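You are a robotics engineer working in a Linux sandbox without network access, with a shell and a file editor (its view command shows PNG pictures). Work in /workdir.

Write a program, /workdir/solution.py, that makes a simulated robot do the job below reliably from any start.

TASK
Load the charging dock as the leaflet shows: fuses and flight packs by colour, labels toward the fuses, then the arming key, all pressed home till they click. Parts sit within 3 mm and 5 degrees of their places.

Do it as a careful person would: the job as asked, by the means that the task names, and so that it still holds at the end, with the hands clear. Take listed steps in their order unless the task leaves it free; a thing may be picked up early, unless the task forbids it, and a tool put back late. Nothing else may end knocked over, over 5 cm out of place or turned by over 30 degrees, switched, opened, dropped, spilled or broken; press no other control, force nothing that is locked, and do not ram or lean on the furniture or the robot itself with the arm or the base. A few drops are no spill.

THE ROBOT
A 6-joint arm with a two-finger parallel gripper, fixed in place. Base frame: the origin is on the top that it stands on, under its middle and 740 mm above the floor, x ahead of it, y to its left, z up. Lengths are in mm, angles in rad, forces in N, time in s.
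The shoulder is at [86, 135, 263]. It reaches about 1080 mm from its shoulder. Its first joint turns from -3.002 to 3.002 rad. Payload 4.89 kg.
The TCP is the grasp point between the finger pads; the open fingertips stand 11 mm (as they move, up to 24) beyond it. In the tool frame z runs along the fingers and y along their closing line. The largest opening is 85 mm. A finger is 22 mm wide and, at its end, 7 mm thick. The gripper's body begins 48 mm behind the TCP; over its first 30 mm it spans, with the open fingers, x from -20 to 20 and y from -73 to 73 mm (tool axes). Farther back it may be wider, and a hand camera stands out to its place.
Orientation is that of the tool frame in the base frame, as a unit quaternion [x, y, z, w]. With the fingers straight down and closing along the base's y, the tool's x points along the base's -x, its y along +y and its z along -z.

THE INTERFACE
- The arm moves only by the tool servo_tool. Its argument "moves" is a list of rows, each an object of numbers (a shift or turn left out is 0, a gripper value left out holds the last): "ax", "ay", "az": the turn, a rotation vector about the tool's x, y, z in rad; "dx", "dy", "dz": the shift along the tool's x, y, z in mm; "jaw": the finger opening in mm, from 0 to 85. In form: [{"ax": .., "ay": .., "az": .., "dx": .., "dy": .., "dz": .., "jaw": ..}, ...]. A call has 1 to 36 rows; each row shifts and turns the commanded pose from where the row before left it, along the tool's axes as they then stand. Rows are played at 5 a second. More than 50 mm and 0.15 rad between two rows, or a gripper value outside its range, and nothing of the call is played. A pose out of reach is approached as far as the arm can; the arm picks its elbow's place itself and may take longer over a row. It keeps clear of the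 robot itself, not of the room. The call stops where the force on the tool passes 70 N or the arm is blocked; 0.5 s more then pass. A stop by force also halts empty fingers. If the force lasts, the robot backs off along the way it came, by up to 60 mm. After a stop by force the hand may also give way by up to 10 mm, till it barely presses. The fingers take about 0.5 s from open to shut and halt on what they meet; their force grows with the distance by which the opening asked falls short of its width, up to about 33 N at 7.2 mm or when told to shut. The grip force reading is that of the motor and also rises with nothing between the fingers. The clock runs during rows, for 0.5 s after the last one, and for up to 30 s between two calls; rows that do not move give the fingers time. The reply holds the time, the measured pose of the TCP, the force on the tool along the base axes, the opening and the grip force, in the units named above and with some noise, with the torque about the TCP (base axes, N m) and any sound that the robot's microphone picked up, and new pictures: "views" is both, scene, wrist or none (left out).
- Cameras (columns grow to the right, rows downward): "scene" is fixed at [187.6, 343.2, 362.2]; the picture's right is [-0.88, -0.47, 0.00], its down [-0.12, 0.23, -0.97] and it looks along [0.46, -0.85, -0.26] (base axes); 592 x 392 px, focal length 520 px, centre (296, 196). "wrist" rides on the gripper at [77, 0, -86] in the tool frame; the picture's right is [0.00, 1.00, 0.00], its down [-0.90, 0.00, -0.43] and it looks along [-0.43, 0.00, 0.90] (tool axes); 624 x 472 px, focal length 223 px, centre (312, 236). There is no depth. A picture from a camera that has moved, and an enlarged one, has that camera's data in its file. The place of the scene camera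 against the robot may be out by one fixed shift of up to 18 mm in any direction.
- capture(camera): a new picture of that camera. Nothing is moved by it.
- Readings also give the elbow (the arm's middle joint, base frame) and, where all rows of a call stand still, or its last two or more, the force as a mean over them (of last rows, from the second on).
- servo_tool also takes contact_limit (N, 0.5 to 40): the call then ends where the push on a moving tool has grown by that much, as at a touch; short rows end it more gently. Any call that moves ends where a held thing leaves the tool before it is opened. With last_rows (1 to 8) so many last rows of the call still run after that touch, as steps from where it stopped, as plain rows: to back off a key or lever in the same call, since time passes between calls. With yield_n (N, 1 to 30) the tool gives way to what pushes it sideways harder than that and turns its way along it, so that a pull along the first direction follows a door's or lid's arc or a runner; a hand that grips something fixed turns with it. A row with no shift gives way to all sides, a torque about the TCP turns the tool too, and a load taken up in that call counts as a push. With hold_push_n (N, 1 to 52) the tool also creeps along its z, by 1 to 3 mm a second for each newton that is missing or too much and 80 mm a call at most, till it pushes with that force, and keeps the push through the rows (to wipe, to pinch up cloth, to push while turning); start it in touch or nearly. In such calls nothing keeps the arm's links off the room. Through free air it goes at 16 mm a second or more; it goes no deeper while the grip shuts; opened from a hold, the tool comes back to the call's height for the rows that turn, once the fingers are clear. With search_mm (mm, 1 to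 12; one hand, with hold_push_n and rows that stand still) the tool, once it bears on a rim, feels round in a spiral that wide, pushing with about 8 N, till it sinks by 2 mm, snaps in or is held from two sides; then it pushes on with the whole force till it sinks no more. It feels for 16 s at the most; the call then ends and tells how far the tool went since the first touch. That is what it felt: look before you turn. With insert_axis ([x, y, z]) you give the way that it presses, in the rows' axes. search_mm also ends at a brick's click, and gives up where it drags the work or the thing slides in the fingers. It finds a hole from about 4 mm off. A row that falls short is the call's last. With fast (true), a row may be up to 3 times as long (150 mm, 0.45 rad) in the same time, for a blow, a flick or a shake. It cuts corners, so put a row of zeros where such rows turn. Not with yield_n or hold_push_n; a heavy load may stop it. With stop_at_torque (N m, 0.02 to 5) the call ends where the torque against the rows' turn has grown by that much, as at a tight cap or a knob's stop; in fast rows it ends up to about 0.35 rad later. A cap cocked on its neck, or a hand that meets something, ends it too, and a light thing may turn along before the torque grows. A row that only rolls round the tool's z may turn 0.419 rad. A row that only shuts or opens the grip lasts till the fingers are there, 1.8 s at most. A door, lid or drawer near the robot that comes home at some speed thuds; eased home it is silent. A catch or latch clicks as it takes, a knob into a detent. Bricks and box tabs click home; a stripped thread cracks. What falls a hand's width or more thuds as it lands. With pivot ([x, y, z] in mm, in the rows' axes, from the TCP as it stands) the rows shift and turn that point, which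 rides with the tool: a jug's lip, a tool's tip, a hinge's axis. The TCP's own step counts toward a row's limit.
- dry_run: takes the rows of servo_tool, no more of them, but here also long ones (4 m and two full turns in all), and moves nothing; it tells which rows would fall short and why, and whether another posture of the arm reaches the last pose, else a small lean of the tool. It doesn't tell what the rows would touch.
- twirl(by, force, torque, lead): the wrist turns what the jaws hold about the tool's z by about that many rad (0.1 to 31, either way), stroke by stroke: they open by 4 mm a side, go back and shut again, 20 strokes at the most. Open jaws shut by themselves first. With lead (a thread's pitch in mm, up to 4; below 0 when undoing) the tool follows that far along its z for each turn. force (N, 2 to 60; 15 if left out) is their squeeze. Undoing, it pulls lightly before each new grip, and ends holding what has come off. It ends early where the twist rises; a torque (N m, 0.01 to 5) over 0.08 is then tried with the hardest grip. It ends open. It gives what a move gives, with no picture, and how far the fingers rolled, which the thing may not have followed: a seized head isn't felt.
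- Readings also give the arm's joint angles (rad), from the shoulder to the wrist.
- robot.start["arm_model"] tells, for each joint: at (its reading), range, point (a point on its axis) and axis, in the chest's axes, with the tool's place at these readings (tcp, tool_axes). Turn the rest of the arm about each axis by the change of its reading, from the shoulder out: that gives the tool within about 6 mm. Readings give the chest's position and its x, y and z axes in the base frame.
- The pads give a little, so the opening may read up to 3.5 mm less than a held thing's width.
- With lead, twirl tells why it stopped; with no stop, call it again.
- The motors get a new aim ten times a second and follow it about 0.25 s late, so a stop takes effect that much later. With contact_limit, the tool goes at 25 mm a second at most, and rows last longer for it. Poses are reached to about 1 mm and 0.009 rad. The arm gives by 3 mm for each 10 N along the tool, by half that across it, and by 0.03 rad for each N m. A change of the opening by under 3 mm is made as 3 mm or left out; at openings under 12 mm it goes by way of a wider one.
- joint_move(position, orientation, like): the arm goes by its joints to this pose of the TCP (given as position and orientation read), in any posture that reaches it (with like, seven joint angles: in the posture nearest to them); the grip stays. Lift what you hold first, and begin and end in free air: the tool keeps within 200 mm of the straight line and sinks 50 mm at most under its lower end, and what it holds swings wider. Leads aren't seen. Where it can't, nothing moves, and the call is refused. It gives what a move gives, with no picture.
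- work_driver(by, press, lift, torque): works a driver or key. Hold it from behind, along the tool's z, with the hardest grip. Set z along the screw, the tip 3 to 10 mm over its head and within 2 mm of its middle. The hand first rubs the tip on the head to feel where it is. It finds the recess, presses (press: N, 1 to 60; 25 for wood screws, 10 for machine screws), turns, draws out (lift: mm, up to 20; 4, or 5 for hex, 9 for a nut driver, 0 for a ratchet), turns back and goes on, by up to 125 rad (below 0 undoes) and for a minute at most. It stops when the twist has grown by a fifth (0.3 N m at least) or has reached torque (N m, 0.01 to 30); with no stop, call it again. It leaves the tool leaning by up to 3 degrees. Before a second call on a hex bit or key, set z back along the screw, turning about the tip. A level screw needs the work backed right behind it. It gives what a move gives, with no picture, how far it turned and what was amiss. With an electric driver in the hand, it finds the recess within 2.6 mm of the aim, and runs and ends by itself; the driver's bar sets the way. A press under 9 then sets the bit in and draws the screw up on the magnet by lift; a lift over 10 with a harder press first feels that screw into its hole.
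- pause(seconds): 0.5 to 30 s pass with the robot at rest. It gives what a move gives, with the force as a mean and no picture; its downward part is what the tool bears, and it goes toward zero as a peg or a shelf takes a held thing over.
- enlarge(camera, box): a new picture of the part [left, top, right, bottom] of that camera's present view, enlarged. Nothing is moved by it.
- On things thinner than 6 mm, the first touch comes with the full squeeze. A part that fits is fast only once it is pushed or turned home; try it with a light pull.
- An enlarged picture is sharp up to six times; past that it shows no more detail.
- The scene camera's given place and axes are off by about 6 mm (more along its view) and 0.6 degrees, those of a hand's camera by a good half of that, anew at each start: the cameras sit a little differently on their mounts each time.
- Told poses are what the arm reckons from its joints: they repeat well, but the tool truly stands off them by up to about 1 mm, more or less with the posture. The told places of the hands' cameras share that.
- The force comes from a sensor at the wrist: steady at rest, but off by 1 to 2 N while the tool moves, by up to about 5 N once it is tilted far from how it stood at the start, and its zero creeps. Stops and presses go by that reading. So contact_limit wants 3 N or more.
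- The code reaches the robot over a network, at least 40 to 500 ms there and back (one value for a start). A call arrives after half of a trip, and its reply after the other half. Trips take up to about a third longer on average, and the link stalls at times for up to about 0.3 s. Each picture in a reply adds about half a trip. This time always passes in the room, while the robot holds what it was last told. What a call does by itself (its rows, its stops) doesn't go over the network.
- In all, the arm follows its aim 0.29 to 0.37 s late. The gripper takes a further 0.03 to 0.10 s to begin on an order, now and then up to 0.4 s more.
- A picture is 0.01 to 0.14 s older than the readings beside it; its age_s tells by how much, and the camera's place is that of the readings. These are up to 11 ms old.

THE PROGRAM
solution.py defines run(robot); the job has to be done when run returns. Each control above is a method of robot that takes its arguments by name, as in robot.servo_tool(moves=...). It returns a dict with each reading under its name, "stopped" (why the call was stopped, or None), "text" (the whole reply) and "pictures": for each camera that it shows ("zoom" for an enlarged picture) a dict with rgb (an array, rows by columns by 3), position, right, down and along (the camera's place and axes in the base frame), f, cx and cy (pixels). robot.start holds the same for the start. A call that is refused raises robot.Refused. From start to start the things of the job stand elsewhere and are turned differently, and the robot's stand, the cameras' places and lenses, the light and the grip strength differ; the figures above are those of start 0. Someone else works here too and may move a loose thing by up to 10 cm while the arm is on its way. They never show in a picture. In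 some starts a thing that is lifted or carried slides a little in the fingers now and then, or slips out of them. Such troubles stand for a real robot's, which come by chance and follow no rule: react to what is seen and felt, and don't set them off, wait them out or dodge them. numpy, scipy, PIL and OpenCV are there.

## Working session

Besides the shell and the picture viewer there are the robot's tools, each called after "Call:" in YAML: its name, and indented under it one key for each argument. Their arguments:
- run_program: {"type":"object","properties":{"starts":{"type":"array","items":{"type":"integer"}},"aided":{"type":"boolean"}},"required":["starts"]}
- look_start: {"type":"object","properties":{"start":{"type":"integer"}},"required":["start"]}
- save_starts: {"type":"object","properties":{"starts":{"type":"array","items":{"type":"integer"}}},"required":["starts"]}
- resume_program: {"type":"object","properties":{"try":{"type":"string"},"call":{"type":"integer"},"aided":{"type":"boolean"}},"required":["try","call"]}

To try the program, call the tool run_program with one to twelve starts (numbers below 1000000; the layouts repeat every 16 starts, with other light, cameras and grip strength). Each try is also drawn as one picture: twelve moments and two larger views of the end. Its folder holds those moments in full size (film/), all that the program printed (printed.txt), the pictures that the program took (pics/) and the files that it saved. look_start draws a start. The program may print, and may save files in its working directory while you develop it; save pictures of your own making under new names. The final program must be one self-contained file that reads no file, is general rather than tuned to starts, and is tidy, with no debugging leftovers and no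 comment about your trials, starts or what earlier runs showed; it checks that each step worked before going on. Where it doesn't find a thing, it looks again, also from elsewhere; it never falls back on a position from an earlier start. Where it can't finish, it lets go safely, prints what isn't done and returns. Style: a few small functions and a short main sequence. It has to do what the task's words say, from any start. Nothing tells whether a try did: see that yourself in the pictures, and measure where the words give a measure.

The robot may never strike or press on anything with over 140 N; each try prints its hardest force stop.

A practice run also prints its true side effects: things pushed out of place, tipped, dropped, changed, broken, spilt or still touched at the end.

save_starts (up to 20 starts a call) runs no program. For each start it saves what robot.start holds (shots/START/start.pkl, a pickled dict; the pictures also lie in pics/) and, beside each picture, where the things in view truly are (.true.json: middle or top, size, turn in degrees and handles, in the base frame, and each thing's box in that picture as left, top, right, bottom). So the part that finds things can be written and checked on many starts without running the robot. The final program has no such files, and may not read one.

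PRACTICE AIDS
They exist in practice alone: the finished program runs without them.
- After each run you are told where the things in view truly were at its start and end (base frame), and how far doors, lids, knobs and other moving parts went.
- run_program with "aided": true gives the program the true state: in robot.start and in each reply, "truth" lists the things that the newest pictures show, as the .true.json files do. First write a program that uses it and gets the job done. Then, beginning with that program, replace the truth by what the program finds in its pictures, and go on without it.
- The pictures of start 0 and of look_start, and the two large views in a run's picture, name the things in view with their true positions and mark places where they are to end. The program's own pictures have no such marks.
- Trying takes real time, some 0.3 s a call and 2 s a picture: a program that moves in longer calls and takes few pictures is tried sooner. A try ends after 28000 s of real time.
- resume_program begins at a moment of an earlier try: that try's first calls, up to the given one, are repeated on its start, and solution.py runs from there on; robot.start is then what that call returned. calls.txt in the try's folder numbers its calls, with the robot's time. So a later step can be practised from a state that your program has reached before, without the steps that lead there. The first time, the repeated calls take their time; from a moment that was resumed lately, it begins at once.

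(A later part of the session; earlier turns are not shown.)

```bash
cd /workdir && cat src/c_arm.py && diff <(cat src_020/*.py) <(cat src/[a-z]_*.py) | head -200
```

```text
# ---------------------------------------------------------------- moving and looking

class Arm:
    """Sends moves, and keeps the latest readings, the camera's errors and the held part in the tool frame."""

    def __init__(self, robot):
        self.robot, self.mount, self.clicks, self.load = robot, np.zeros(6), 0, None
        self.whites = [white_of(robot.start["pictures"]["wrist"])]
        self.note(robot.start)

    def note(self, reply):
        self.tool = pose(Rotation.from_quat(reply["orientation"]).as_matrix(), reply["position"])
        self.width, self.force = reply["width"], np.array(reply["contact_force"])
        self.clicks += any(sound in str(reply.get("heard")) for sound in ("click", "snap"))
        self.stopped = reply.get("stopped")
        self.reply = reply  #DBG

    def follow(self, legs, jaw=None, rest=0, **options):
        """Go straight through (pose, step) legs, then rest for some rows. True if nothing stopped the move."""
        at, rows = self.tool, []
        for goal, step in legs:
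            shift = goal[:3, 3] - at[:3, 3]
            spin = Rotation.from_matrix(at[:3, :3].T @ goal[:3, :3]).as_rotvec()
            count = int(max(np.linalg.norm(shift) / step, np.linalg.norm(spin) / 0.147)) + 1
            for _ in range(count):
                values = np.concatenate([shift @ at[:3, :3], spin]) / count
                at = at @ pose(turn(values[3:], 1.0), values[:3])
                rows.append(dict(zip(("dx", "dy", "dz", "ax", "ay", "az"), values.tolist())))
        rows += [{"dz": 0.0} for _ in range(rest)]
        if jaw is not None:
            rows[0]["jaw"] = float(jaw)
        for first in range(0, len(rows), 36):
            self.note(self.robot.servo_tool(moves=rows[first:first + 36], **options))
            if self.stopped:
                return False
        return True

    def holds(self):
        return self.load is not None and self.width > 0.8

    def shape(self, jaw):
        """Points on the hand, as it is and at another opening, and on what it holds."""
        load = [carry(self.load.frame, lattice(*self.load.bounds, 10))] if self.load else []
        return np.vstack([hand_points(self.width), hand_points(self.width if jaw is None else jaw), *load])

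    def grip(self, width):
        self.note(self.robot.servo_tool(moves=[{"jaw": float(width)}]))

    def picture(self, target=None, span=None):
        """The hand camera's whole view, or a window about a span wide around a point."""
        if target is None:
            picture = self.robot.capture(camera="wrist")["pictures"]["wrist"]
            self.whites.append(white_of(picture))
        else:
            lens = self.robot.start["pictures"]["wrist"]
            size = np.array(lens["rgb"].shape[1::-1], float)
            local = carry(np.linalg.inv(self.tool @ CAMERA @ nudge(self.mount)), target)[0]
            half = size / 2 * np.clip(lens["f"] * span / local[2] / size[1], 1 / 6, 0.9)
            middle = np.clip([lens["cx"], lens["cy"]] + lens["f"] * local[:2] / local[2], half, size - half)
            box = [*(middle - half).tolist(), *(middle + half).tolist()]
            picture = self.robot.enlarge(camera="wrist", box=box)["pictures"]["zoom"]
        return View(picture, np.median(self.whites, 0), self.mount)


def sweep(start, goal, step):
    """Tool poses from one pose to another, turning the last joint the way that its range allows."""
    rolls = roll_of(start), roll_of(goal)
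    for count in range(1, 120):
        share = np.linspace(0, 1, count + 1)
        blend = start + share[:, None, None] * (goal - start)
        path = tool_pose(blend[:, :3, 3], unit(blend[:, :3, 2]), np.interp(share, (0, 1), rolls))
        if angle_between(path[1:], path[:-1]).max() < 0.14 and np.linalg.norm(path[1, :3, 3] - path[0, :3, 3]) < step:
            break
    return path


def aloft(tools, airspace, shape):
    """The tool poses, raised until the shape is clear and drawn in until they are in reach."""
    tools = tools.copy()
    for _ in range(12):
        span, links = arm_shape(tools)
        lift = np.maximum(airspace.depth(carry(tools, shape), 12), airspace.depth(links)) + 8
        excess = span - np.clip(span, *SPAN_RANGE)
        tools[:, :3, 3] += np.outer(np.maximum(lift, 0), UP) - 1.1 * excess[:, None] * outward(tools[:, :3, 3])
    return tools


def travel(arm, goal, airspace, jaw=None):
    """Rise into free air and go through it, to the goal or to the nearest free place over it."""
    shape = arm.shape(jaw)
    for _ in range(3):
        start, end = aloft(np.array([arm.tool, goal]), airspace, shape)
        if distance(arm.tool, start) > 4:
            arm.follow([(start, 20)])
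        path = aloft(sweep(arm.tool, end, 22 if arm.load else 40)[1:], airspace, shape)
        arm.follow([(tool, 49) for tool in path], jaw, rest=2)
        if arm.load and not arm.holds():
            raise Trouble("the part slipped from the fingers")
        if distance(arm.tool, end) < 8:
            return
        log("   travel gap", distance(arm.tool, end), arm.stopped, arm.tool[:3, 3], end[:3, 3], arm_shape(end)[0], roll_of(end))  #DBG
    raise Trouble(f"the arm did not get to its place ({arm.stopped})")


def settle(arm, goal, within):
    """Go carefully to the goal, and correct until the tool stands right over it."""
    for tries in range(10):
        if not arm.follow([(goal, 5)], contact_limit=6) and distance(arm.tool, goal) > 4 and tries:
            log("   in the way", (arm.tool - goal)[:3, 3], arm.force, goal[:3, 3], goal[:3, 2], goal[:3, 0])  #DBG
            raise Trouble("something is in the way")
        if np.linalg.norm((goal - arm.tool)[:2, 3]) < within + 0.04 * tries and distance(arm.tool, goal) < 4:
            return


def touch_down(arm, goal, beyond, height=7):
    """Come down on a goal, and feel on for a way beyond it until something is touched. True if it got there."""
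    settle(arm, raised(goal, height), 0.6)
    for _ in range(2):
        arm.follow([(raised(goal, -beyond), 1)], contact_limit=3)
        if arm.tool[2, 3] < goal[2, 3] + 2.5:
            return True
    return False


def bear(arm, tare, force, anchor):
    """Shift the aim so that the tool bears straight down with a force, and keeps close to a point's plumb line.

    Under a load the arm gives upward, and swings a little outward as it does."""
    excess, place = arm.force - tare - force * UP, arm.tool[:3, 3]
    across = (GIVE_ACROSS * excess + 0.4 * (anchor - place)) * [1, 1, 0]
    shift = across + excess[2] * (GIVE_UP * UP + GIVE_OUTWARD * outward(place))
    arm.follow([(pose(arm.tool[:3, :3], place + shift), 3)], rest=2)


def slanted(heading, slant):
    """The direction that leans from the vertical toward a heading."""
    return np.stack([np.sin(slant) * np.cos(heading), np.sin(slant) * np.sin(heading), np.cos(slant + 0 * heading)], -1)


def dome(slants, count):
    return np.vstack([UP, *(slanted(np.arange(count) * 2 * np.pi / count, slant) for slant in slants)])


def viewpoint(relief, airspace, targets, side, reach, like):
    """A tool pose, turned much like a given one, whose camera sees the targets from about this side."""
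    middle = targets.mean(0)
    sides = dome((0.25, 0.45, 0.65, 0.85), 18)
    along = np.repeat(-dome((0.25, 0.5, 0.75), 12), 21, axis=0)
    sides = np.array([side, *sides[np.argsort(-sides @ side)]])
    sight = middle + np.arange(12, reach, 3)[:, None] * sides[:, None]
    plain = [relief.depth(sight, margin) <= max(relief.depth(middle[None], margin), 0) for margin in (7, 0)]
    for side in [*sides[plain[0] & plain[1]], *sides[plain[1] & ~plain[0]]]:
        place = middle + reach * side
        axes = tool_pose(place + 86 * along, along, np.resize(np.linspace(-2.6, 2.6, 21), len(along)))[:, :3, :3]
        axes = np.concatenate([[like[:3, :3]], axes])
        x, y, z = np.moveaxis((targets - place) @ (axes @ CAMERA[:3, :3]), -1, 0)
        axes = axes[((abs(x) < 1.05 * z) & (y > -0.75 * z) & (y < 0.03 * z)).all(1)]
        tools = pose(axes, place - axes @ CAMERA[:3, 3])
        tools = tools[airspace.lift_needed(tools, 85, 12) < -9]
        if len(tools):
            return tools[(abs(roll_of(tools) - roll_of(like)) + angle_between(tools, like) + tools[:, 2, 2]).argmin()]
    raise Trouble("there is no place to look from")
23c23
< SHOULDER = np.array([60.0, 0.0, 263.0])
---
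> SHOULDER = np.array([60.0, 0.0, 263.0])  # on the first joint's axis
27c27
< GIVE_ACROSS, GIVE_UP, GIVE_OUTWARD = 0.17, 0.42, 0.09
---
> GIVE_ACROSS, GIVE_UP, GIVE_OUTWARD = 0.17, 0.42, 0.09  # mm for each newton
35c35
< PATCHES = np.array([[x, -7.0, 13.6, 14.1] for x in CHANNEL_X] + [[KEY_X, -3.0, 10.05, 8.05]])
---
> PATCHES = np.array([[x, -7.0, 13.6, 14.1] for x in CHANNEL_X] + [[KEY_X, -3.0, 10.05, 8.05]])  # middle, half size
39a40,41
> 
> # Pressing: how deep the parts sit, how deep the fingers must bring them, the hardest push, the places to try.
47a50
> LEAFLET_SLOPE = 1.42
164c167,168
<     joints = np.stack([second, (first + second) / 2, first, first - 25 * normal, first + 110 * unit(SHOULDER - first)], -2)
---
>     forearm = first + 110 * unit(SHOULDER - first)
>     joints = np.stack([second, (first + second) / 2, first, first - 25 * normal, forearm], -2)
282,284d285
<     def pixel_size(self, point):
<         return (point - self.place) @ self.frame[:3, 2] / self.f
< 
666a668
>     rolls = roll_of(start), roll_of(goal)
670c672
<         path = tool_pose(blend[:, :3, 3], unit(blend[:, :3, 2]), np.interp(share, (0, 1), (roll_of(start), roll_of(goal))))
---
>         path = tool_pose(blend[:, :3, 3], unit(blend[:, :3, 2]), np.interp(share, (0, 1), rolls))
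783c785,787
<         return "the arming key" if self.kind == "key" else f"the {self.colour} {self.kind} of channel {self.channel + 1}"
---
>         if self.kind == "key":
>             return "the arming key"
>         return f"the {self.colour} {self.kind} of channel {self.channel + 1}"
822,824c826,828
<     def floor(self):
<         """The cells that are known to be table: those between the things that stand or stood on it."""
<         return cover(np.vstack([self.stands, *self.fixtures()]), self.origin, (Relief.SIZE, Relief.SIZE))
---
>     def floor(self, count=None):
>         """The cells that are taken to be table: those between the fixtures and the (first few) places of parts."""
>         return cover(np.vstack([self.stands[:count], *self.fixtures()]), self.origin, (Relief.SIZE, Relief.SIZE))
827c831,833
<         """The heights to allow for around the known things: clutter near by, the leaflet behind, walls beyond."""
---
>         """The heights to allow for around the known things: clutter near by, the leaflet behind, walls beyond.
> 
>         The leaflet cannot stand where a part does, and it leans away from a part that lies before its foot."""
831,834c837,844
<         beside = np.maximum(abs(x * self.front[1] - y * self.front[0]) - 180, 0)
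<         leaflet = 1.42 * (0.5 * beside - x * self.front[0] - y * self.front[1] - 72)
<         for stand in self.stands[(self.stands - self.middle) @ self.front < 60] - self.middle:
<             leaflet = np.minimum(leaflet, 2 * (np.hypot(x - stand[0], y - stand[1]) - 45))
---
>         axes = np.column_stack([np.cross(self.front, UP), -self.front])
>         along, behind = (x * axes[0, i] + y * axes[1, i] for i in range(2))
>         leaflet = LEAFLET_SLOPE * (behind - 72 + 0.5 * np.maximum(abs(along) - 180, 0))
>         for a, b in (self.stands - self.middle) @ axes:
>             if b > -60:
>                 leaflet = np.minimum(leaflet, 2 * (np.hypot(along - a, behind - b) - 45))
>             if b > DOCK_HALF[1] and abs(a) < DOCK_HALF[0]:
>                 leaflet = np.minimum(leaflet, LEAFLET_SLOPE * (behind - b - 20 + 0.2 * abs(along - a)))
911,912c921,922
< def grasps_of(part, relief):
<     """The ways to take the part where it lies."""
---
> def grasps_of(part, relief, twists=(0.0,)):
>     """The ways to take the part where it lies. Fingers that come with a twist turn it into line as they close."""
914,915c924,925
<     for axis, sign, play in product(range(3), (1, -1), (8, 4)):
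<         closing, width = sign * part.frame[:3, axis], np.ptp(part.bounds, axis=0)[axis]
---
>     for axis, sign, play, twist in product(range(3), (1, -1), (8, 4), twists):
>         closing, width = sign * turn(UP, twist) @ part.frame[:3, axis], np.ptp(part.bounds, axis=0)[axis]
919c929
<         opening = max(width + play, 14)
---
>         opening = max(np.ptp(part.corners @ closing) + play, 14)
929c939
<         found.append((local, np.full(len(local), width), np.full(len(local), opening), costs))
---
>         found.append((local, np.full(len(local), width), np.full(len(local), opening), costs + 10 * abs(twist)))
972,973c982,983
<     """Places on the table with room around them, the roomy and near ones first."""
<     free = bench.floor() & (relief.heights < bench.table + 1)
---
>     """Places with room around them where the parts were laid out, the roomy and near ones first."""
>     free = bench.floor(len(bench.slots)) & (relief.heights < bench.table + 1)
1001c1011
< def by_way_of_table(bench, relief, part, grasps, posture, seconds):
---
> def by_way_of_table(places, relief, part, grasps, posture, seconds):
1005c1015
<     for tried, place in enumerate(free_places(bench, relief, (part.place + bench.dock[:3, 3]) / 2)[:120]):
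---
>     for tried, (margin, place) in enumerate(product((7, 2), places[:120])):
1009c1019
<         clear = lifts_at(seconds, frames, relief, 7) < 0
---
>         clear = lifts_at(seconds, frames, relief, margin) < 0
1025a1036
>     places = free_places(bench, relief, (part.place + bench.dock[:3, 3]) / 2)
1028c1039
<         moves.append(by_way_of_table(bench, relief, part, grasps, handy, seconds))
---
>         moves.append(by_way_of_table(places, relief, part, grasps, handy, seconds))
1031c1042,1043
<         moves.append(by_way_of_table(bench, relief, part, grasps, posture, replace(seconds, costs=seconds.costs + 10)))
---
>         seconds.costs += 10
>         moves.append(by_way_of_table(places, relief, part, grasps, posture, seconds))
1036c1048
<     """A move to the nearest free place on the table that is well away from a point."""
---
>     """A move to a free place near by, well away from a point, where the part can be taken again."""
1041,1042c1053,1055
<     for posture, place in product(postures(part), places[:60]):
<         move = onto_table(part, grasps, rests(part, posture, place), relief)
---
>     for posture in postures(part):
>         seconds = grasps_of(at_hand(bench, part, posture), Relief.level(bench.table)).various()
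>         move = by_way_of_table(places, relief, part, grasps, posture, seconds)
1049,1050c1062,1064
<     """A move that takes a part well away from a point."""
<     return aside(bench, part, grasps_of(part, bench.relief(without=part)).various().best(30), shunned)
---
>     """A move that takes a part well away from a point, if need be with a twisted grasp."""
>     grasps = grasps_of(part, bench.relief(without=part), (0.0, 0.3, -0.3, 0.6, -0.6))
>     return aside(bench, part, grasps.various().best(30), shunned)
1173c1187,1189
<     """The part fitted to the pictures as the kind of thing that they show best, and its misfit."""
---
>     """The part fitted to the pictures as the kind of thing that they show best, and its misfit.
> 
>     The first fit of each kind only centres the windows in which the second one reads the outlines."""
1177,1178c1193,1195
<         fits.append((fit_part(trial, views) if fit_part(trial, views) < np.inf else np.inf, trial))
<     return min(fits, key=lambda fit: fit[0])[::-1]
---
>         centred = fit_part(trial, views) < np.inf
>         fits.append((trial, fit_part(trial, views) if centred else np.inf))
>     return min(fits, key=lambda fit: fit[1])
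1245,1246c1262,1263
<             known = any(same_thing(part, spot) for part in bench.loose) or belongs_to_dock(bench, spot, place[2] - ground)
<             if not known and offset @ bench.front > -150:
---
>             known = any(same_thing(part, spot) for part in bench.loose)
>             if not known and not belongs_to_dock(bench, spot, place[2] - ground) and offset @ bench.front > -150:
1378c1395
<     """Come down and push ever harder until a click, a height or the full force; then ease off. Gives the height reached.
---
>     """Come down and push ever harder until a click, a height or the full force, then ease off.
1380c1397,1398
<     It gives up early where the tool is forced sideways, and on something firm that is as high as the rim or higher."""
---
>     It gives up early where the tool is forced sideways, and on something firm that is as high as the rim
>     or higher. Gives the height reached."""
1465c1483
<     log("call", arm.robot.n, slot, "<-", move.part.kind, move.part.place, "home" if move.home else move.frame[:3, 3], move.cost, move.grasp.widths, np.degrees(np.arccos(np.clip([-(move.part.frame @ move.grasp.tools)[2, 2], -(move.frame @ move.grasp.tools)[2, 2]], -1, 1))))  #DBG
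---
>     log("call", arm.robot.n, slot, "<-", move.part.kind, move.part.place, "home" if move.home else move.frame[:3, 3], move.cost, move.grasp.widths, move.grasp.openings, np.degrees(np.arccos(np.clip([-(move.part.frame @ move.grasp.tools)[2, 2], -(move.frame @ move.grasp.tools)[2, 2]], -1, 1))))  #DBG
1499c1517
<         with suppress(Trouble):
---
>         with suppress(Trouble, arm.robot.Refused):
1501c1519
<     with suppress(Trouble):
---
>     with suppress(Trouble, arm.robot.Refused):
1517a1536
>     if "wrist" not in robot.start["pictures"]: robot.start = dict(robot.start, pictures={c: robot.capture(camera=c)["pictures"][c] for c in ("wrist", "scene")})  #DBG
```

```bash
cd /workdir && cat src/a_geometry.py && cat src/e_survey.py
```

```text
"""Load the charging dock: six fuses, six flight packs, then the arming key.

Poses are 4x4 matrices in the base frame (mm). A part's own frame lies in the middle of its
coloured body and is parallel to the dock's frame once the part is home. The dock's frame lies
in the middle of its top: x runs from channel 1 to the key, y from the fuses to the packs.
"""
from collections import Counter
from contextlib import suppress
from dataclasses import dataclass, field, replace
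from functools import lru_cache, partial
from itertools import product

import cv2
import numpy as np
from scipy import ndimage
from scipy.optimize import least_squares, minimize
from scipy.spatial.distance import cdist
from scipy.spatial.transform import Rotation

X, Y, UP = np.eye(3)

# The arm and the hand.
SHOULDER = np.array([60.0, 0.0, 263.0])  # on the first joint's axis
SIDE_STEP, WRIST_STEP, TOOL_LENGTH = 134.0, 100.0, 242.0
SPAN_RANGE, ROLL_LIMIT = (170.0, 810.0), 2.95
PAD_HALF_WIDTH = 11.0
GIVE_ACROSS, GIVE_UP, GIVE_OUTWARD = 0.17, 0.42, 0.09  # mm for each newton
CAMERA = np.array([[0, -0.9029, -0.4299, 77], [1, 0, 0, 0], [0, -0.4299, 0.9029, -86], [0, 0, 0, 1]])

# The dock and the fuse board.
COLOURS = ("blue", "red", "yellow")
DOCK_HALF, DOCK_HEIGHT = np.array([130.0, 62.0]), 36.0
CHANNEL_X = -105.4 + 36.0 * np.arange(6)
KEY_X, SOCKET_Y, BAY_Y = 111.6, -32.0, 26.0
PATCHES = np.array([[x, -7.0, 13.6, 14.1] for x in CHANNEL_X] + [[KEY_X, -3.0, 10.05, 8.05]])  # middle, half size
SOCKET_HALF, SOCKET_HEIGHT = np.array([11.5, 4.75]), 8.0
PACK_THICKNESS, EDGE_RADIUS = {"blue": 19.0, "red": 15.0, "yellow": 23.0}, 0.7
BOARD_HALF, BOARD_HEIGHT = np.array([80.0, 55.0]), 8.0
HOLDERS = list(product((-55.0, 0.0, 55.0), (-30.0, 30.0)))

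# Pressing: how deep the parts sit, how deep the fingers must bring them, the hardest push, the places to try.
DEPTH = {"fuse": 7.0, "pack": 13.7, "key": 14.0}
LEAST_DEPTH = {"fuse": 7.0, "pack": 10.0, "key": 10.0}
FULL_PUSH = 28.0
PROBES = 1.4 * np.array([(0, 0), (0, 1), (0, -1), (1, 0), (-1, 0), (1, 1), (-1, 1), (-1, -1), (1, -1),
                         (0, 2), (0, -2), (2, 0), (-2, 0)])

# Heights over the table that clear all parts, and the leaflet too.
AIRSPACE, SKY = 80.0, 280.0
LEAFLET_SLOPE = 1.42


def log(*a):  #DBG
    print(*[np.round(v, 1) if isinstance(v, np.ndarray) else round(float(v), 2) if isinstance(v, (float, np.floating)) else v for v in a], file=LOG, flush=True)  #DBG
import sys; LOG = sys.stdout; np.set_printoptions(suppress=True, linewidth=200)  #DBG
class Trouble(Exception):
    """A step did not work out."""


# ---------------------------------------------------------------- geometry

def unit(v):
    return v / np.linalg.norm(v, axis=-1, keepdims=True)


def turn(axis, angle):
    return Rotation.from_rotvec(np.asarray(axis) * np.asarray(angle)[..., None]).as_matrix()


def pose(axes=np.eye(3), place=(0, 0, 0)):
    axes, place = np.asarray(axes), np.asarray(place)
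    result = np.zeros(np.broadcast_shapes(axes.shape[:-2], place.shape[:-1]) + (4, 4))
    result[..., :3, :3], result[..., :3, 3], result[..., 3, 3] = axes, place, 1
    return result


def nudge(change):
    """A small shift (mm) and turn (hundredths of a rad) as a pose."""
    return pose(cv2.Rodrigues(np.asarray(change[3:6], float) / 100)[0], change[:3])


def carry(frame, points):
    """Points of a frame (or of a stack of frames) in the outer frame."""
    return np.asarray(points) @ np.swapaxes(frame[..., :3, :3], -1, -2) + frame[..., None, :3, 3]


def raised(frame, height):
    return pose(frame[..., :3, :3], frame[..., :3, 3] + np.asarray(height)[..., None] * UP)


def angle_between(a, b):
    trace = (a[..., :3, :3] * b[..., :3, :3]).sum((-1, -2))
    return np.arccos(np.clip((trace - 1) / 2, -1, 1))


def distance(a, b):
    """How far apart two poses are, with a hundredth of a rad counted as 2 mm."""
    return np.linalg.norm((a - b)[..., :3, 3], axis=-1) + 200 * angle_between(a, b)


def corners(low, high):
    return np.array(list(product(*zip(low, high))), float)


def lattice(low, high, step):
    ticks = [np.linspace(a, b, int(np.ceil(abs(b - a) / step)) + 1) for a, b in zip(low, high)]
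    return np.stack(np.meshgrid(*ticks, indexing="ij"), -1).reshape(-1, len(ticks))


def outward(point):
    """The level direction from the robot to a point."""
    return unit((point - SHOULDER) * [1, 1, 0])


# ---------------------------------------------------------------- the robot's shape

def fingertip(width):
    """How far the fingertips stand beyond the TCP at this opening."""
    return np.sqrt(57.15 ** 2 - (width / 2 - 5.3) ** 2) - 32.7


def hand_points(width):
    """Points on the hand's outline in the tool frame; the upper ones keep a margin."""
    finger = [lattice((-11, 0, 0), (11, 7, 0), 3.5), lattice((-11, 0, -6.5), (11, 13.3, -6.5), 5.5)]
    finger += [lattice((x, 0, -3), (x, 7, -3), 7) for x in (-11, 11)]
    for back, half, out in ((11, 11, 13.3), (17, 11, 13.3), (24, 16, 15), (33, 18, 33), (45, 21, 39),
                            (60, 23, 52), (78, 24, 66)):
        finger.append(lattice((-half, 0, -back), (half, min(out, 78 - width / 2), -back), 12))
    finger = np.vstack(finger) + [0, width / 2, fingertip(width)]
    ring = 46 * turn(UP, np.arange(12) * np.pi / 6)[:, :, 0]
    return np.vstack([finger, finger * [1, -1, 1], *(ring - UP * z for z in range(75, 310, 33)),
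                      lattice((-56, -24, -130), (-56, 24, -76), 14),
                      lattice((60, -21, -86), (60, 21, -86), 14), lattice((73, -21, -78), (73, 21, -78), 14),
                      lattice((86, -21, -72), (86, 21, -72), 14), lattice((96, -21, -85), (96, 21, -85), 14),
                      lattice((107, -21, -98), (107, 21, -98), 14)])


def wrist_axes(place, along):
    """The wrist's middle, the normal of the arm's plane and the fifth joint's axis."""
    wrist = place - TOOL_LENGTH * along
    offset = wrist - SHOULDER
    radius = np.maximum(np.hypot(offset[..., 0], offset[..., 1]), SIDE_STEP)
    heading = np.arctan2(offset[..., 1], offset[..., 0]) - np.arcsin(SIDE_STEP / radius)
    normal = np.stack([-np.sin(heading), np.cos(heading), 0 * heading], -1)
    return wrist, normal, unit(np.cross(along, normal))


def roll_of(tools):
    """The last joint's angle at these tool poses."""
    fifth = wrist_axes(tools[..., :3, 3], tools[..., :3, 2])[2]
    return np.arctan2((fifth * tools[..., :3, 1]).sum(-1), -(fifth * tools[..., :3, 0]).sum(-1))


def tool_pose(place, along, roll):
    """The tool pose with its fingers along a direction and the last joint at an angle."""
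    x_axis = (turn(along, roll) @ -wrist_axes(place, along)[2][..., None])[..., 0]
    return pose(np.stack([x_axis, np.cross(along, x_axis), along], -1), place)


def arm_shape(tools):
    """The distance that the elbow has to span for these tool poses, and points under the wrist and the forearm."""
    wrist, normal, fifth = wrist_axes(tools[..., :3, 3], tools[..., :3, 2])
    second = wrist - WRIST_STEP * fifth
    first = second - SIDE_STEP * normal
    ahead = ((first - SHOULDER) * np.cross(normal, UP)).sum(-1)
    span = np.where(ahead < SPAN_RANGE[0], ahead, np.linalg.norm(first - SHOULDER, axis=-1))
    forearm = first + 110 * unit(SHOULDER - first)
    joints = np.stack([second, (first + second) / 2, first, first - 25 * normal, forearm], -2)
    underside = np.array([[0, 0, -80], [52, 0, -60], [-52, 0, -60], [0, 52, -60], [0, -52, -60]])
    return span, (joints[..., None, :] + underside).reshape(span.shape + (25, 3))


def in_reach(tools):
    """Whether the arm can take these tool poses, without folding the hand in toward its own forearm."""
    span, along = arm_shape(tools)[0], tools[..., :3, 2]
    fold = -(along * wrist_axes(tools[..., :3, 3], along)[1]).sum(-1)
    return ((span > SPAN_RANGE[0]) & (span < SPAN_RANGE[1]) & (abs(roll_of(tools)) < ROLL_LIMIT) &
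            (fold < np.where(span < 320, 0.45, 0.76)))


class Relief:
    """A map of how high things stand, with one cell to a square millimetre."""
    SIZE = 1400

    @classmethod
    def level(cls, height):
        return cls(np.zeros(2), np.full((cls.SIZE, cls.SIZE), height, np.float32))

    def __init__(self, origin, heights):
        self.origin, self.heights, self.widened = origin, heights, {0: heights}

    def at(self, points, margin=0):
        """The greatest height within a margin around each point."""
        if margin not in self.widened:
            self.widened[margin] = cv2.dilate(self.heights, disc(margin))
        cells = np.clip(np.rint(points[..., :2] - self.origin), 0, self.SIZE - 1).astype(np.intp)
        return self.widened[margin][cells[..., 1], cells[..., 0]]

    def above(self, height):
        """The same map with nothing lower than a height."""
        return Relief(self.origin, np.maximum(self.heights, np.float32(height)))

    def add(self, points):
        """Enter the convex body around these points."""
        inside = cover(points, self.origin, self.heights.shape)
        self.heights[inside] = np.maximum(self.heights[inside], points[:, 2].max())

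    def depth(self, points, margin=0):
        return (self.at(points, margin) - points[..., 2]).max(-1)

    def lift_needed(self, tools, width, margin=0):
        """How far each tool pose has to rise to be clear; infinite where it is out of reach."""
        lift = np.maximum(self.depth(carry(tools, hand_points(width)), margin), self.depth(arm_shape(tools)[1]))
        return np.where(in_reach(tools), lift, np.inf)


def disc(radius):
    return cv2.getStructuringElement(cv2.MORPH_ELLIPSE, (2 * radius + 1, 2 * radius + 1))


def cover(points, origin, shape):
    """The cells of a map that lie under the convex body around these points."""
    inside = np.zeros(shape, np.uint8)
    cv2.fillConvexPoly(inside, cv2.convexHull(np.int32((points[:, :2] - origin) * 16)), 1, shift=4)
    return inside > 0


# ---------------------------------------------------------------- looking over the bench

def look(arm, bench, targets, side, reach, part=None, like=None):
    """Go and take a picture of the targets from about this side; an enlarged one if it is of a part."""
    relief, airspace = bench.relief(without=part), bench.airspace()
    tool = viewpoint(relief, airspace, targets, side, reach, arm.tool if like is None else like)
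    travel(arm, tool, airspace, None if arm.load else 85)
    return arm.picture(part.place, part.span + 50) if part else arm.picture()


def lookouts(arm):
    """Poses high over the table, first where the scene camera sees red things and then to both sides."""
    picture = arm.robot.start["pictures"]["scene"]
    scene = View(picture, white_of(picture))
    reds = scene.on_level(np.argwhere(scene.tint("red") > 0.4)[:, ::-1], 0)
    reds = reds[np.linalg.norm(reds - SHOULDER, axis=1) < 1400]
    hint = np.median(reds, 0) if len(reds) else arm.tool[:3, 3]
    radius = np.clip(np.linalg.norm((hint - SHOULDER)[:2]) - 60, 400, 800)
    for swing, roll in product((0, 0.35, -0.35, 0.7, -0.7), (0.0, 1.5, -1.5)):
        place = SHOULDER * [1, 1, 0] + radius * turn(UP, swing) @ outward(hint)
        yield tool_pose(place + (SKY + 50) * UP, -UP, roll)


def find_bench(arm):
    for tool in lookouts(arm):
        travel(arm, tool, Relief.level(SKY), 85)
        view = arm.picture()
        found = dock_in(view)
        board = found and board_in([view], found[0][:3, 3], found[0][2, 3] - DOCK_HEIGHT)
        if board is not None:
            return Bench(*found, board)
    raise Trouble("the dock is nowhere to be seen")


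def row_ends(dock):
    return carry(dock, [[-135, -7, 0], [135, -7, 0]])


def calibrate(arm, bench):
    """Find the dock and the error of the camera's mount together, from pictures at many angles."""
    for _ in range(3):
        views, edges = [], []
        for roll, swing, slant in ((-2, 0, 0), (-1, 1.1, 0.6), (0, 0, 0.6), (1, -1.1, 0.6), (2, 0, 0.1)):
            side = turn(UP, swing) @ (np.sin(slant) * bench.front + np.cos(slant) * UP)
            like = tool_pose(bench.dock[:3, 3] + 150 * side, -side, float(roll))
            view = look(arm, bench, row_ends(bench.dock), side, 240, like=like)
            found = dock_in(view, bench.table + DOCK_HEIGHT, 30)
            if found:
                bench.dock = found[0]
                views.append(view)
                edges.append(patch_edges(view, bench.dock, 4))
        if len(views) >= 4:
            dock, mount, misses = fit_dock(views, edges, bench.dock, arm.mount)
            log("calibrated", dock[:3, 3], mount, np.array(misses) * 10)  #DBG
            if max(misses) < 0.6:
                arm.mount, bench.dock, bench.table = mount, dock, dock[2, 3] - DOCK_HEIGHT
                return
    raise Trouble("the dock could not be measured")


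def dock_seen(bench, view):
    """The dock's frame by the patches' edges that are in plain sight, if it stands near where it is taken to."""
    pixels, points, normals = patch_edges(view, bench.dock, 3)
    starts = raised(pose(place=carry(bench.dock, points)), 3)[:, None, :3, 3]
    sight = starts + np.arange(0, 70, 2)[:, None] * unit(view.place - starts)
    plain = bench.relief().depth(sight, 3) < 0
    if plain.sum() < 24:
        log("   few edges", len(plain), plain.sum())  #DBG
        return None
    fitted, _, (miss,) = fit_dock([view], [(pixels[plain], points[plain], normals[plain])], bench.dock)
    log("   dock", len(plain), plain.sum(), miss, (np.linalg.inv(bench.dock) @ fitted)[:3, 3], 100 * angle_between(fitted, bench.dock), "view", (view.place - bench.dock[:3, 3]) @ bench.dock[:3, :3])  #DBG
    return fitted if miss < 0.4 and abs(fitted[2, 3] - bench.table - DOCK_HEIGHT) < 3 else None


def find_dock(arm, bench):
    """Look for the dock again, for it may have been moved."""
    for lean in (0.15, 0.4, -0.1, 0.6):
        view = look(arm, bench, row_ends(bench.dock), unit(UP - lean * bench.dock[:3, 1]), 300)
        found = dock_in(view, bench.table + DOCK_HEIGHT, 20)
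        if found and found[1] == [slot.colour for slot in bench.slots[:6]]:
            bench.dock = found[0]
            fitted = dock_seen(bench, view)
            if fitted is not None:
                bench.dock = fitted
                return
    raise Trouble("the dock is not to be seen")


def best_fit(part, views):
    """The part fitted to the pictures as the kind of thing that they show best, and its misfit.

    The first fit of each kind only centres the windows in which the second one reads the outlines."""
    fits = []
    for kind in ("key",) if part.colour == "green" else ("fuse", "pack"):
        trial = replace(part, kind=kind)
        centred = fit_part(trial, views) < np.inf
        fits.append((trial, fit_part(trial, views) if centred else np.inf))
    return min(fits, key=lambda fit: fit[1])


def misfit_in(view, part):
    planes = outline(view, part)
    return misfit(overhang(part, part.frame, planes)) if len(planes) else np.inf


def identify(arm, bench, rough):
    """The part that close pictures from all round show, or None. Of one that is partly hidden it takes more."""
    def look_round(slant, swings):
        home = np.arctan2(*-outward(rough.place)[1::-1])
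        return [look(arm, bench, rough.place[None], slanted(home + swing, slant), 230, rough) for swing in swings]

    views = look_round(0.66, (-1.9, 0, 1.9))
    part, score = best_fit(rough, views)
    if 0.42 < score < 1:
        log("   more views", score)  #DBG
        views = sorted(views + look_round(0.45, (3.1, 1, -1)), key=lambda view: misfit_in(view, part))[:4]
        part, score = best_fit(part, views)
    log("   fit", rough.colour, rough.kind, rough.place, part.kind, part.place - bench.table * UP, score)  #DBG
    if score > 0.55:
        return None
    ground = bench.ground_under(part.place)
    orient(part, views, ground)
    seated = any(np.linalg.norm(part.place - other.place) < 6 for other in bench.seated())
    return part if -15 < part.corners[:, 2].min() - ground < 30 and not seated else None


def inspect(arm, bench, rough):
    """Replace a roughly known part by what is really there. True if that is a part."""
    try:
        found = identify(arm, bench, rough)
    finally:
        bench.loose.remove(rough)
    if found:
        bench.loose = [other for other in bench.loose if not same_thing(found, other)] + [found]
        bench.stands = np.vstack([bench.stands, found.place])
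        log("   part", found.colour, found.kind, found.place - bench.table * UP, "moved", found.place - rough.place, found.frame[2, :3], "yaw", np.degrees(np.arctan2(found.frame[1, 0], found.frame[0, 0])))  #DBG
    return found is not None


def same_thing(part, spot):
    """Whether a roughly known part is only a spot of colour on this one."""
    local = carry(np.linalg.inv(part.frame), spot.place)[0]
    return spot.colour == part.colour and (abs(local) < part.half + (8 if spot.kind == "pack" else 1)).all()


def belongs_to_dock(bench, spot, height):
    """Whether a spot of colour that is seen at some height is one of the dock's patches or a seated part."""
    local = (spot.place - bench.dock[:3, 3]) @ bench.dock[:3, :3]
    patches = PATCHES[[slot.channel for slot in bench.slots if slot.colour == spot.colour]]
    on_patch = (abs(local[:2] - patches[:, :2]) < patches[:, 2:] + 3).all(1).any()
    sunk = bench.ground_under(spot.place) == bench.dock[2, 3] and height < (6 if on_patch else -6)
    return sunk or any(same_thing(part, replace(spot, kind="pack")) for part in bench.seated())


def spot_parts(bench, views, solid):
    """Rough guesses at the parts that the pictures show and that are not yet known."""
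    rough = []
    for colour in COLOURS + ("green",):
        for place, size in sightings(views, colour, bench.table, solid):
            kind = "key" if colour == "green" else "pack" if size > 18 else "fuse"
            ground, offset = bench.ground_under(place), place - bench.middle
            spot = Part(kind, colour, pose(place=[*place[:2], ground + 22 if kind == "pack" else place[2]]))
            if size < 8 or place[2] - ground > (36 if kind == "pack" else 21) or np.linalg.norm(offset) > 520:
                continue
            known = any(same_thing(part, spot) for part in bench.loose)
            if not known and not belongs_to_dock(bench, spot, place[2] - ground) and offset @ bench.front > -150:
                rough.append(spot)
    return rough


def missing(bench):
    """The colours of the open slots for which no loose part has been measured."""
    stock = Counter((part.kind, part.colour) for part in bench.loose if len(part.planes))
    return {colour for _, colour in Counter((s.kind, s.colour) for s in bench.slots if not s.filled) - stock}


def fly_over(arm, bench, lean, shift):
    """Pictures of the bench from along the dock and back."""
    views = []
    for way, step in product((1, -1), range(5)):
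        along = way * (130 * step - 290) + shift
        side = unit(UP + 0.3 * way * np.cross(bench.front, UP) + lean * bench.front)
        with suppress(Trouble):
            views.append(look(arm, bench, np.array([bench.spot(along, -90), bench.spot(along, 340)]), side, 290))
    if len(views) < 3:
        raise Trouble("the arm cannot get over the bench")
    return views


def inspect_all(arm, bench, guesses):
    """Take a close look at the guesses, the near ones first, for as long as parts of their colours are missing."""
    def detour(part):
        return np.linalg.norm(part.place - arm.tool[:3, 3]) + np.linalg.norm(part.place - bench.board[:3, 3])

    bench.loose += guesses
    log("   with rough", len(bench.loose), missing(bench))  #DBG
    while wanted := [part for part in bench.loose if part in guesses and part.colour in missing(bench)]:
        with suppress(Trouble):
            inspect(arm, bench, min(wanted, key=detour))
    bench.loose = [part for part in bench.loose if part not in guesses]


def survey(arm, bench):
    """Find the dock, the board and the loose parts, and look again from other sides while some are missing."""
    for lean, shift in ((0, 0), (0.4, 40), (-0.3, -40)):
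        views = fly_over(arm, bench, lean, shift)
        find_dock(arm, bench)
        board = board_in(views, bench.middle, bench.table)
        bench.board = bench.board if board is None else board
        bench.loose = [part for part in bench.loose if sum(misfit_in(view, part) < 0.9 for view in views) >= 2]
        log("survey", len(views), len(bench.loose), arm.reply["clock"])  #DBG
        for solid in (0.7, 0.4):
            inspect_all(arm, bench, spot_parts(bench, views, solid))
            if not missing(bench):
                return
```

```bash
cd /workdir && ls runs | tail -12; grep -n -E "^call|TROUBLE|STOP|down|took|line up|set " runs/026_start142/log.txt | head -50 | cut -c1-220; ls runs/026_start142 | head -20
```

```text
021_start146
021_start147
021_start150
021_start151
021_start153
021_start158
022_start112
022_start142
023_start112
024_start142
025_start112
026_start142
33:call 115 the blue fuse of channel 1 <- fuse [ 780.2 -305.3  -38.5] home 1.36 18.9 26.9 [0. 0.]
34:   line up 48 0.17 [0.  0.3 0.1] 0.81
35:   down [ 0.6 -0.2  0.2] False [0.1 0.2 0. ]
37:   took 18.7 28.6 475.1
54:call 146 the red fuse of channel 2 <- fuse [ 745.7 -203.6  -57.3] [ 782.5 -186.7  -55.3] 9.09 18.9 26.9 [ 5.  27.9]
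55:   line up 48 0.11 [ 0.1 -0.1  0.1] 0.18
56:   down [ 0.3 -0.3 -0.8] False [ 0.1  0.3 -0.1]
58:   took 19.3 28.1 525.2
59:   set [ 0.1 -0.3  0.5] True
62:call 170 the red fuse of channel 2 <- fuse [ 782.8 -187.6  -57.4] home 5.55 18.9 26.9 [55. 35.]
63:   line up 48 0.14 [ 0.3 -0.4 -0.3] 0.43
64:   down [ 0.6 -0.5 -0.4] False [1.8 0.  1.4]
66:   took 18.7 28.5 577.2
83:call 204 the yellow fuse of channel 3 <- fuse [ 812.5 -356.9  -48.9] home 9.08 18.9 26.9 [45. 45.]
84:   line up 48 0.07 [-0.1  0.1 -0.3] 0.07
85:   down [-0.3 -0.2 -0.5] False [-0.7  0.2  2.4]
87:   took 18.7 28.7 627.4
104:call 234 the red fuse of channel 4 <- pack [ 886.  -185.4  -34.2] [862.5 -26.7 -35. ] 5.05 30.0 38.0 [0. 0.]
105:   line up 48 0.29 [ 0.2  0.  -0.2] 0.05
106:   down [ 0.  -0.8  0. ] False [0.5 0.4 0.3]
108:   took 30.1 28.8 680.4
109:   set [-0.1 -0.1  0.3] True
113:call 265 the red fuse of channel 4 <- fuse [ 914.2 -202.7  -57.5] [ 894.5 -218.7  -57.5] 12.92 19.3 27.3 [5. 5.]
114:   line up 48 0.15 [0.1 0.  0.2] 0.06
115:   down [ 0.6 -0.2 -1.3] False [0.1 0.7 0.6]
117:   took 18.7 28.4 729.6
118:   set [-0.2  0.5  0.3] True
121:call 289 the red fuse of channel 4 <- fuse [ 894.5 -217.9  -57.1] home 5.44 18.9 26.9 [55. 35.]
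122:   line up 48 0.09 [-0.1 -0.4 -0.3] 1.11
123:   down [-0.6 -0.4 -0.2] True [1.4 0.  0.8]
125:   took 18.7 29.1 774.8
143:call 323 the blue fuse of channel 5 <- fuse [907.4 -98.  -57.3] [ 782.5 -170.7  -57.5] 7.14 18.9 34.5 [5. 5.]
144:   line up 48 0.19 [0.  0.2 0.1] 0.54
145:   down [-0.3  0.7 -1.7] False [0.6 0.8 0.1]
146:TROUBLE the fingers did not close on the blue fuse as they should (0.0 mm) call 333
153:call 364 the blue fuse of channel 5 <- fuse [ 910.5 -107.3  -57.2] [ 782.5 -170.7  -57.5] 6.69 18.9 34.5 [5. 5.]
154:   line up 48 0.18 [-0.1  0.2  0. ] 0.1
155:   down [ 0.4  0.7 -0.9] False [0.6 1.  0.2]
156:      STOP stopped in row 1: the force on the tool passed its limit at 70 N (the readings are from after the stop); the commanded pose is now the measured one call 374
157:TROUBLE the fingers did not close on the blue fuse as they should (0.0 mm) call 374
164:call 405 the blue fuse of channel 5 <- fuse [ 907.5 -119.2  -57.3] [ 782.5 -170.7  -57.5] 5.11 18.9 31.76 [5. 5.]
165:   line up 48 0.15 [-0.   0.   0.2] 0.47
166:   down [-0.2 -0.1 -1.7] False [1.2 0.7 0.2]
167:TROUBLE the fingers did not close on the blue fuse as they should (21.6 mm) call 416
172:call 441 the blue fuse of channel 5 <- fuse [ 907.4 -119.2  -57.1] [ 782.5 -170.7  -57.5] 5.04 18.9 31.76 [5. 5.]
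173:   line up 48 0.21 [-0.1 -0.8  0. ] 3.13
174:   down [-0.4  0.4 -1.1] False [ 0.8  1.  -0.1]
176:   took 20.0 28.7 1022.0
177:   set [0.4 0.3 0.7] True
180:call 465 the blue fuse of channel 5 <- fuse [ 788.2 -169.3  -57.3] [ 862.5 -186.7  -53.8] 9.55 18.9 26.9 [ 5.  50.8]
calls.txt
dump.pkl.gz
film
film.png
log.txt
pics
printed.txt
solution.py
```

```bash
cd /workdir && grep -n -B3 -A8 "is not where it was" runs/026_start142/log.txt | cut -c1-200 | head -60; grep -h "line up" runs/02[01]_start*/log.txt | awk '{print $4}' | sort -n | awk '{a[NR]=$1} END {print NR, a[int(NR*.5)], a[int(NR*.9)], a[int(NR*.95)]; for(i=NR-24;i<=NR;i++) printf "%s ", a[i]; print ""}'
```

```text
241-   seated True [-0.4 -0.2 -0.8] 1242.8
242-call 587 the blue pack of channel 1 <- pack [844.7 -83.6 -34. ] home 3.54 19.0 27.0 [10. 10.]
243-   line up 48 0.97 [-0.1  0.  -0. ] 0.27
244:TROUBLE the blue pack is not where it was call 592
245-   dock 112 112 0.07 [ 0.1 -0.2  0.4] 0.07 view [  0.5 -51.1 296. ]
246-board score 0.8
247-survey 10 7 1289.9
248-   with rough 7 set()
249-call 616 the blue pack of channel 1 <- pack [861.6 -27.  -34.3] home 3.56 19.0 27.0 [10. 10.]
250-   line up 48 1.03 [-0.  -0.1  0.1] 0.06
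251:TROUBLE the blue pack is not where it was call 620
252-   dock 112 112 0.06 [0.1 0.  0.2] 0.07 view [  0.4 -51.8 294.6]
253-board score 0.77
254-survey 10 7 1337.9
255-   with rough 7 set()
256-call 644 the blue pack of channel 1 <- pack [861.6 -27.  -34.3] home 3.8 19.0 27.0 [10. 10.]
257-   line up 48 0.18 [-0.   0.1 -0.1] 0.21
258-   down [-0.1  0.2 -0. ] False [ 0.8  0.8 -0.6]
259-   off centre -0.07
474 0.15 0.34 0.38
0.38 0.39 0.39 0.4 0.4 0.41 0.41 0.42 0.42 0.42 0.42 0.43 0.45 0.45 0.46 0.46 0.48 0.49 0.49 0.49 0.51 0.53 0.53 0.56 0.67 
```

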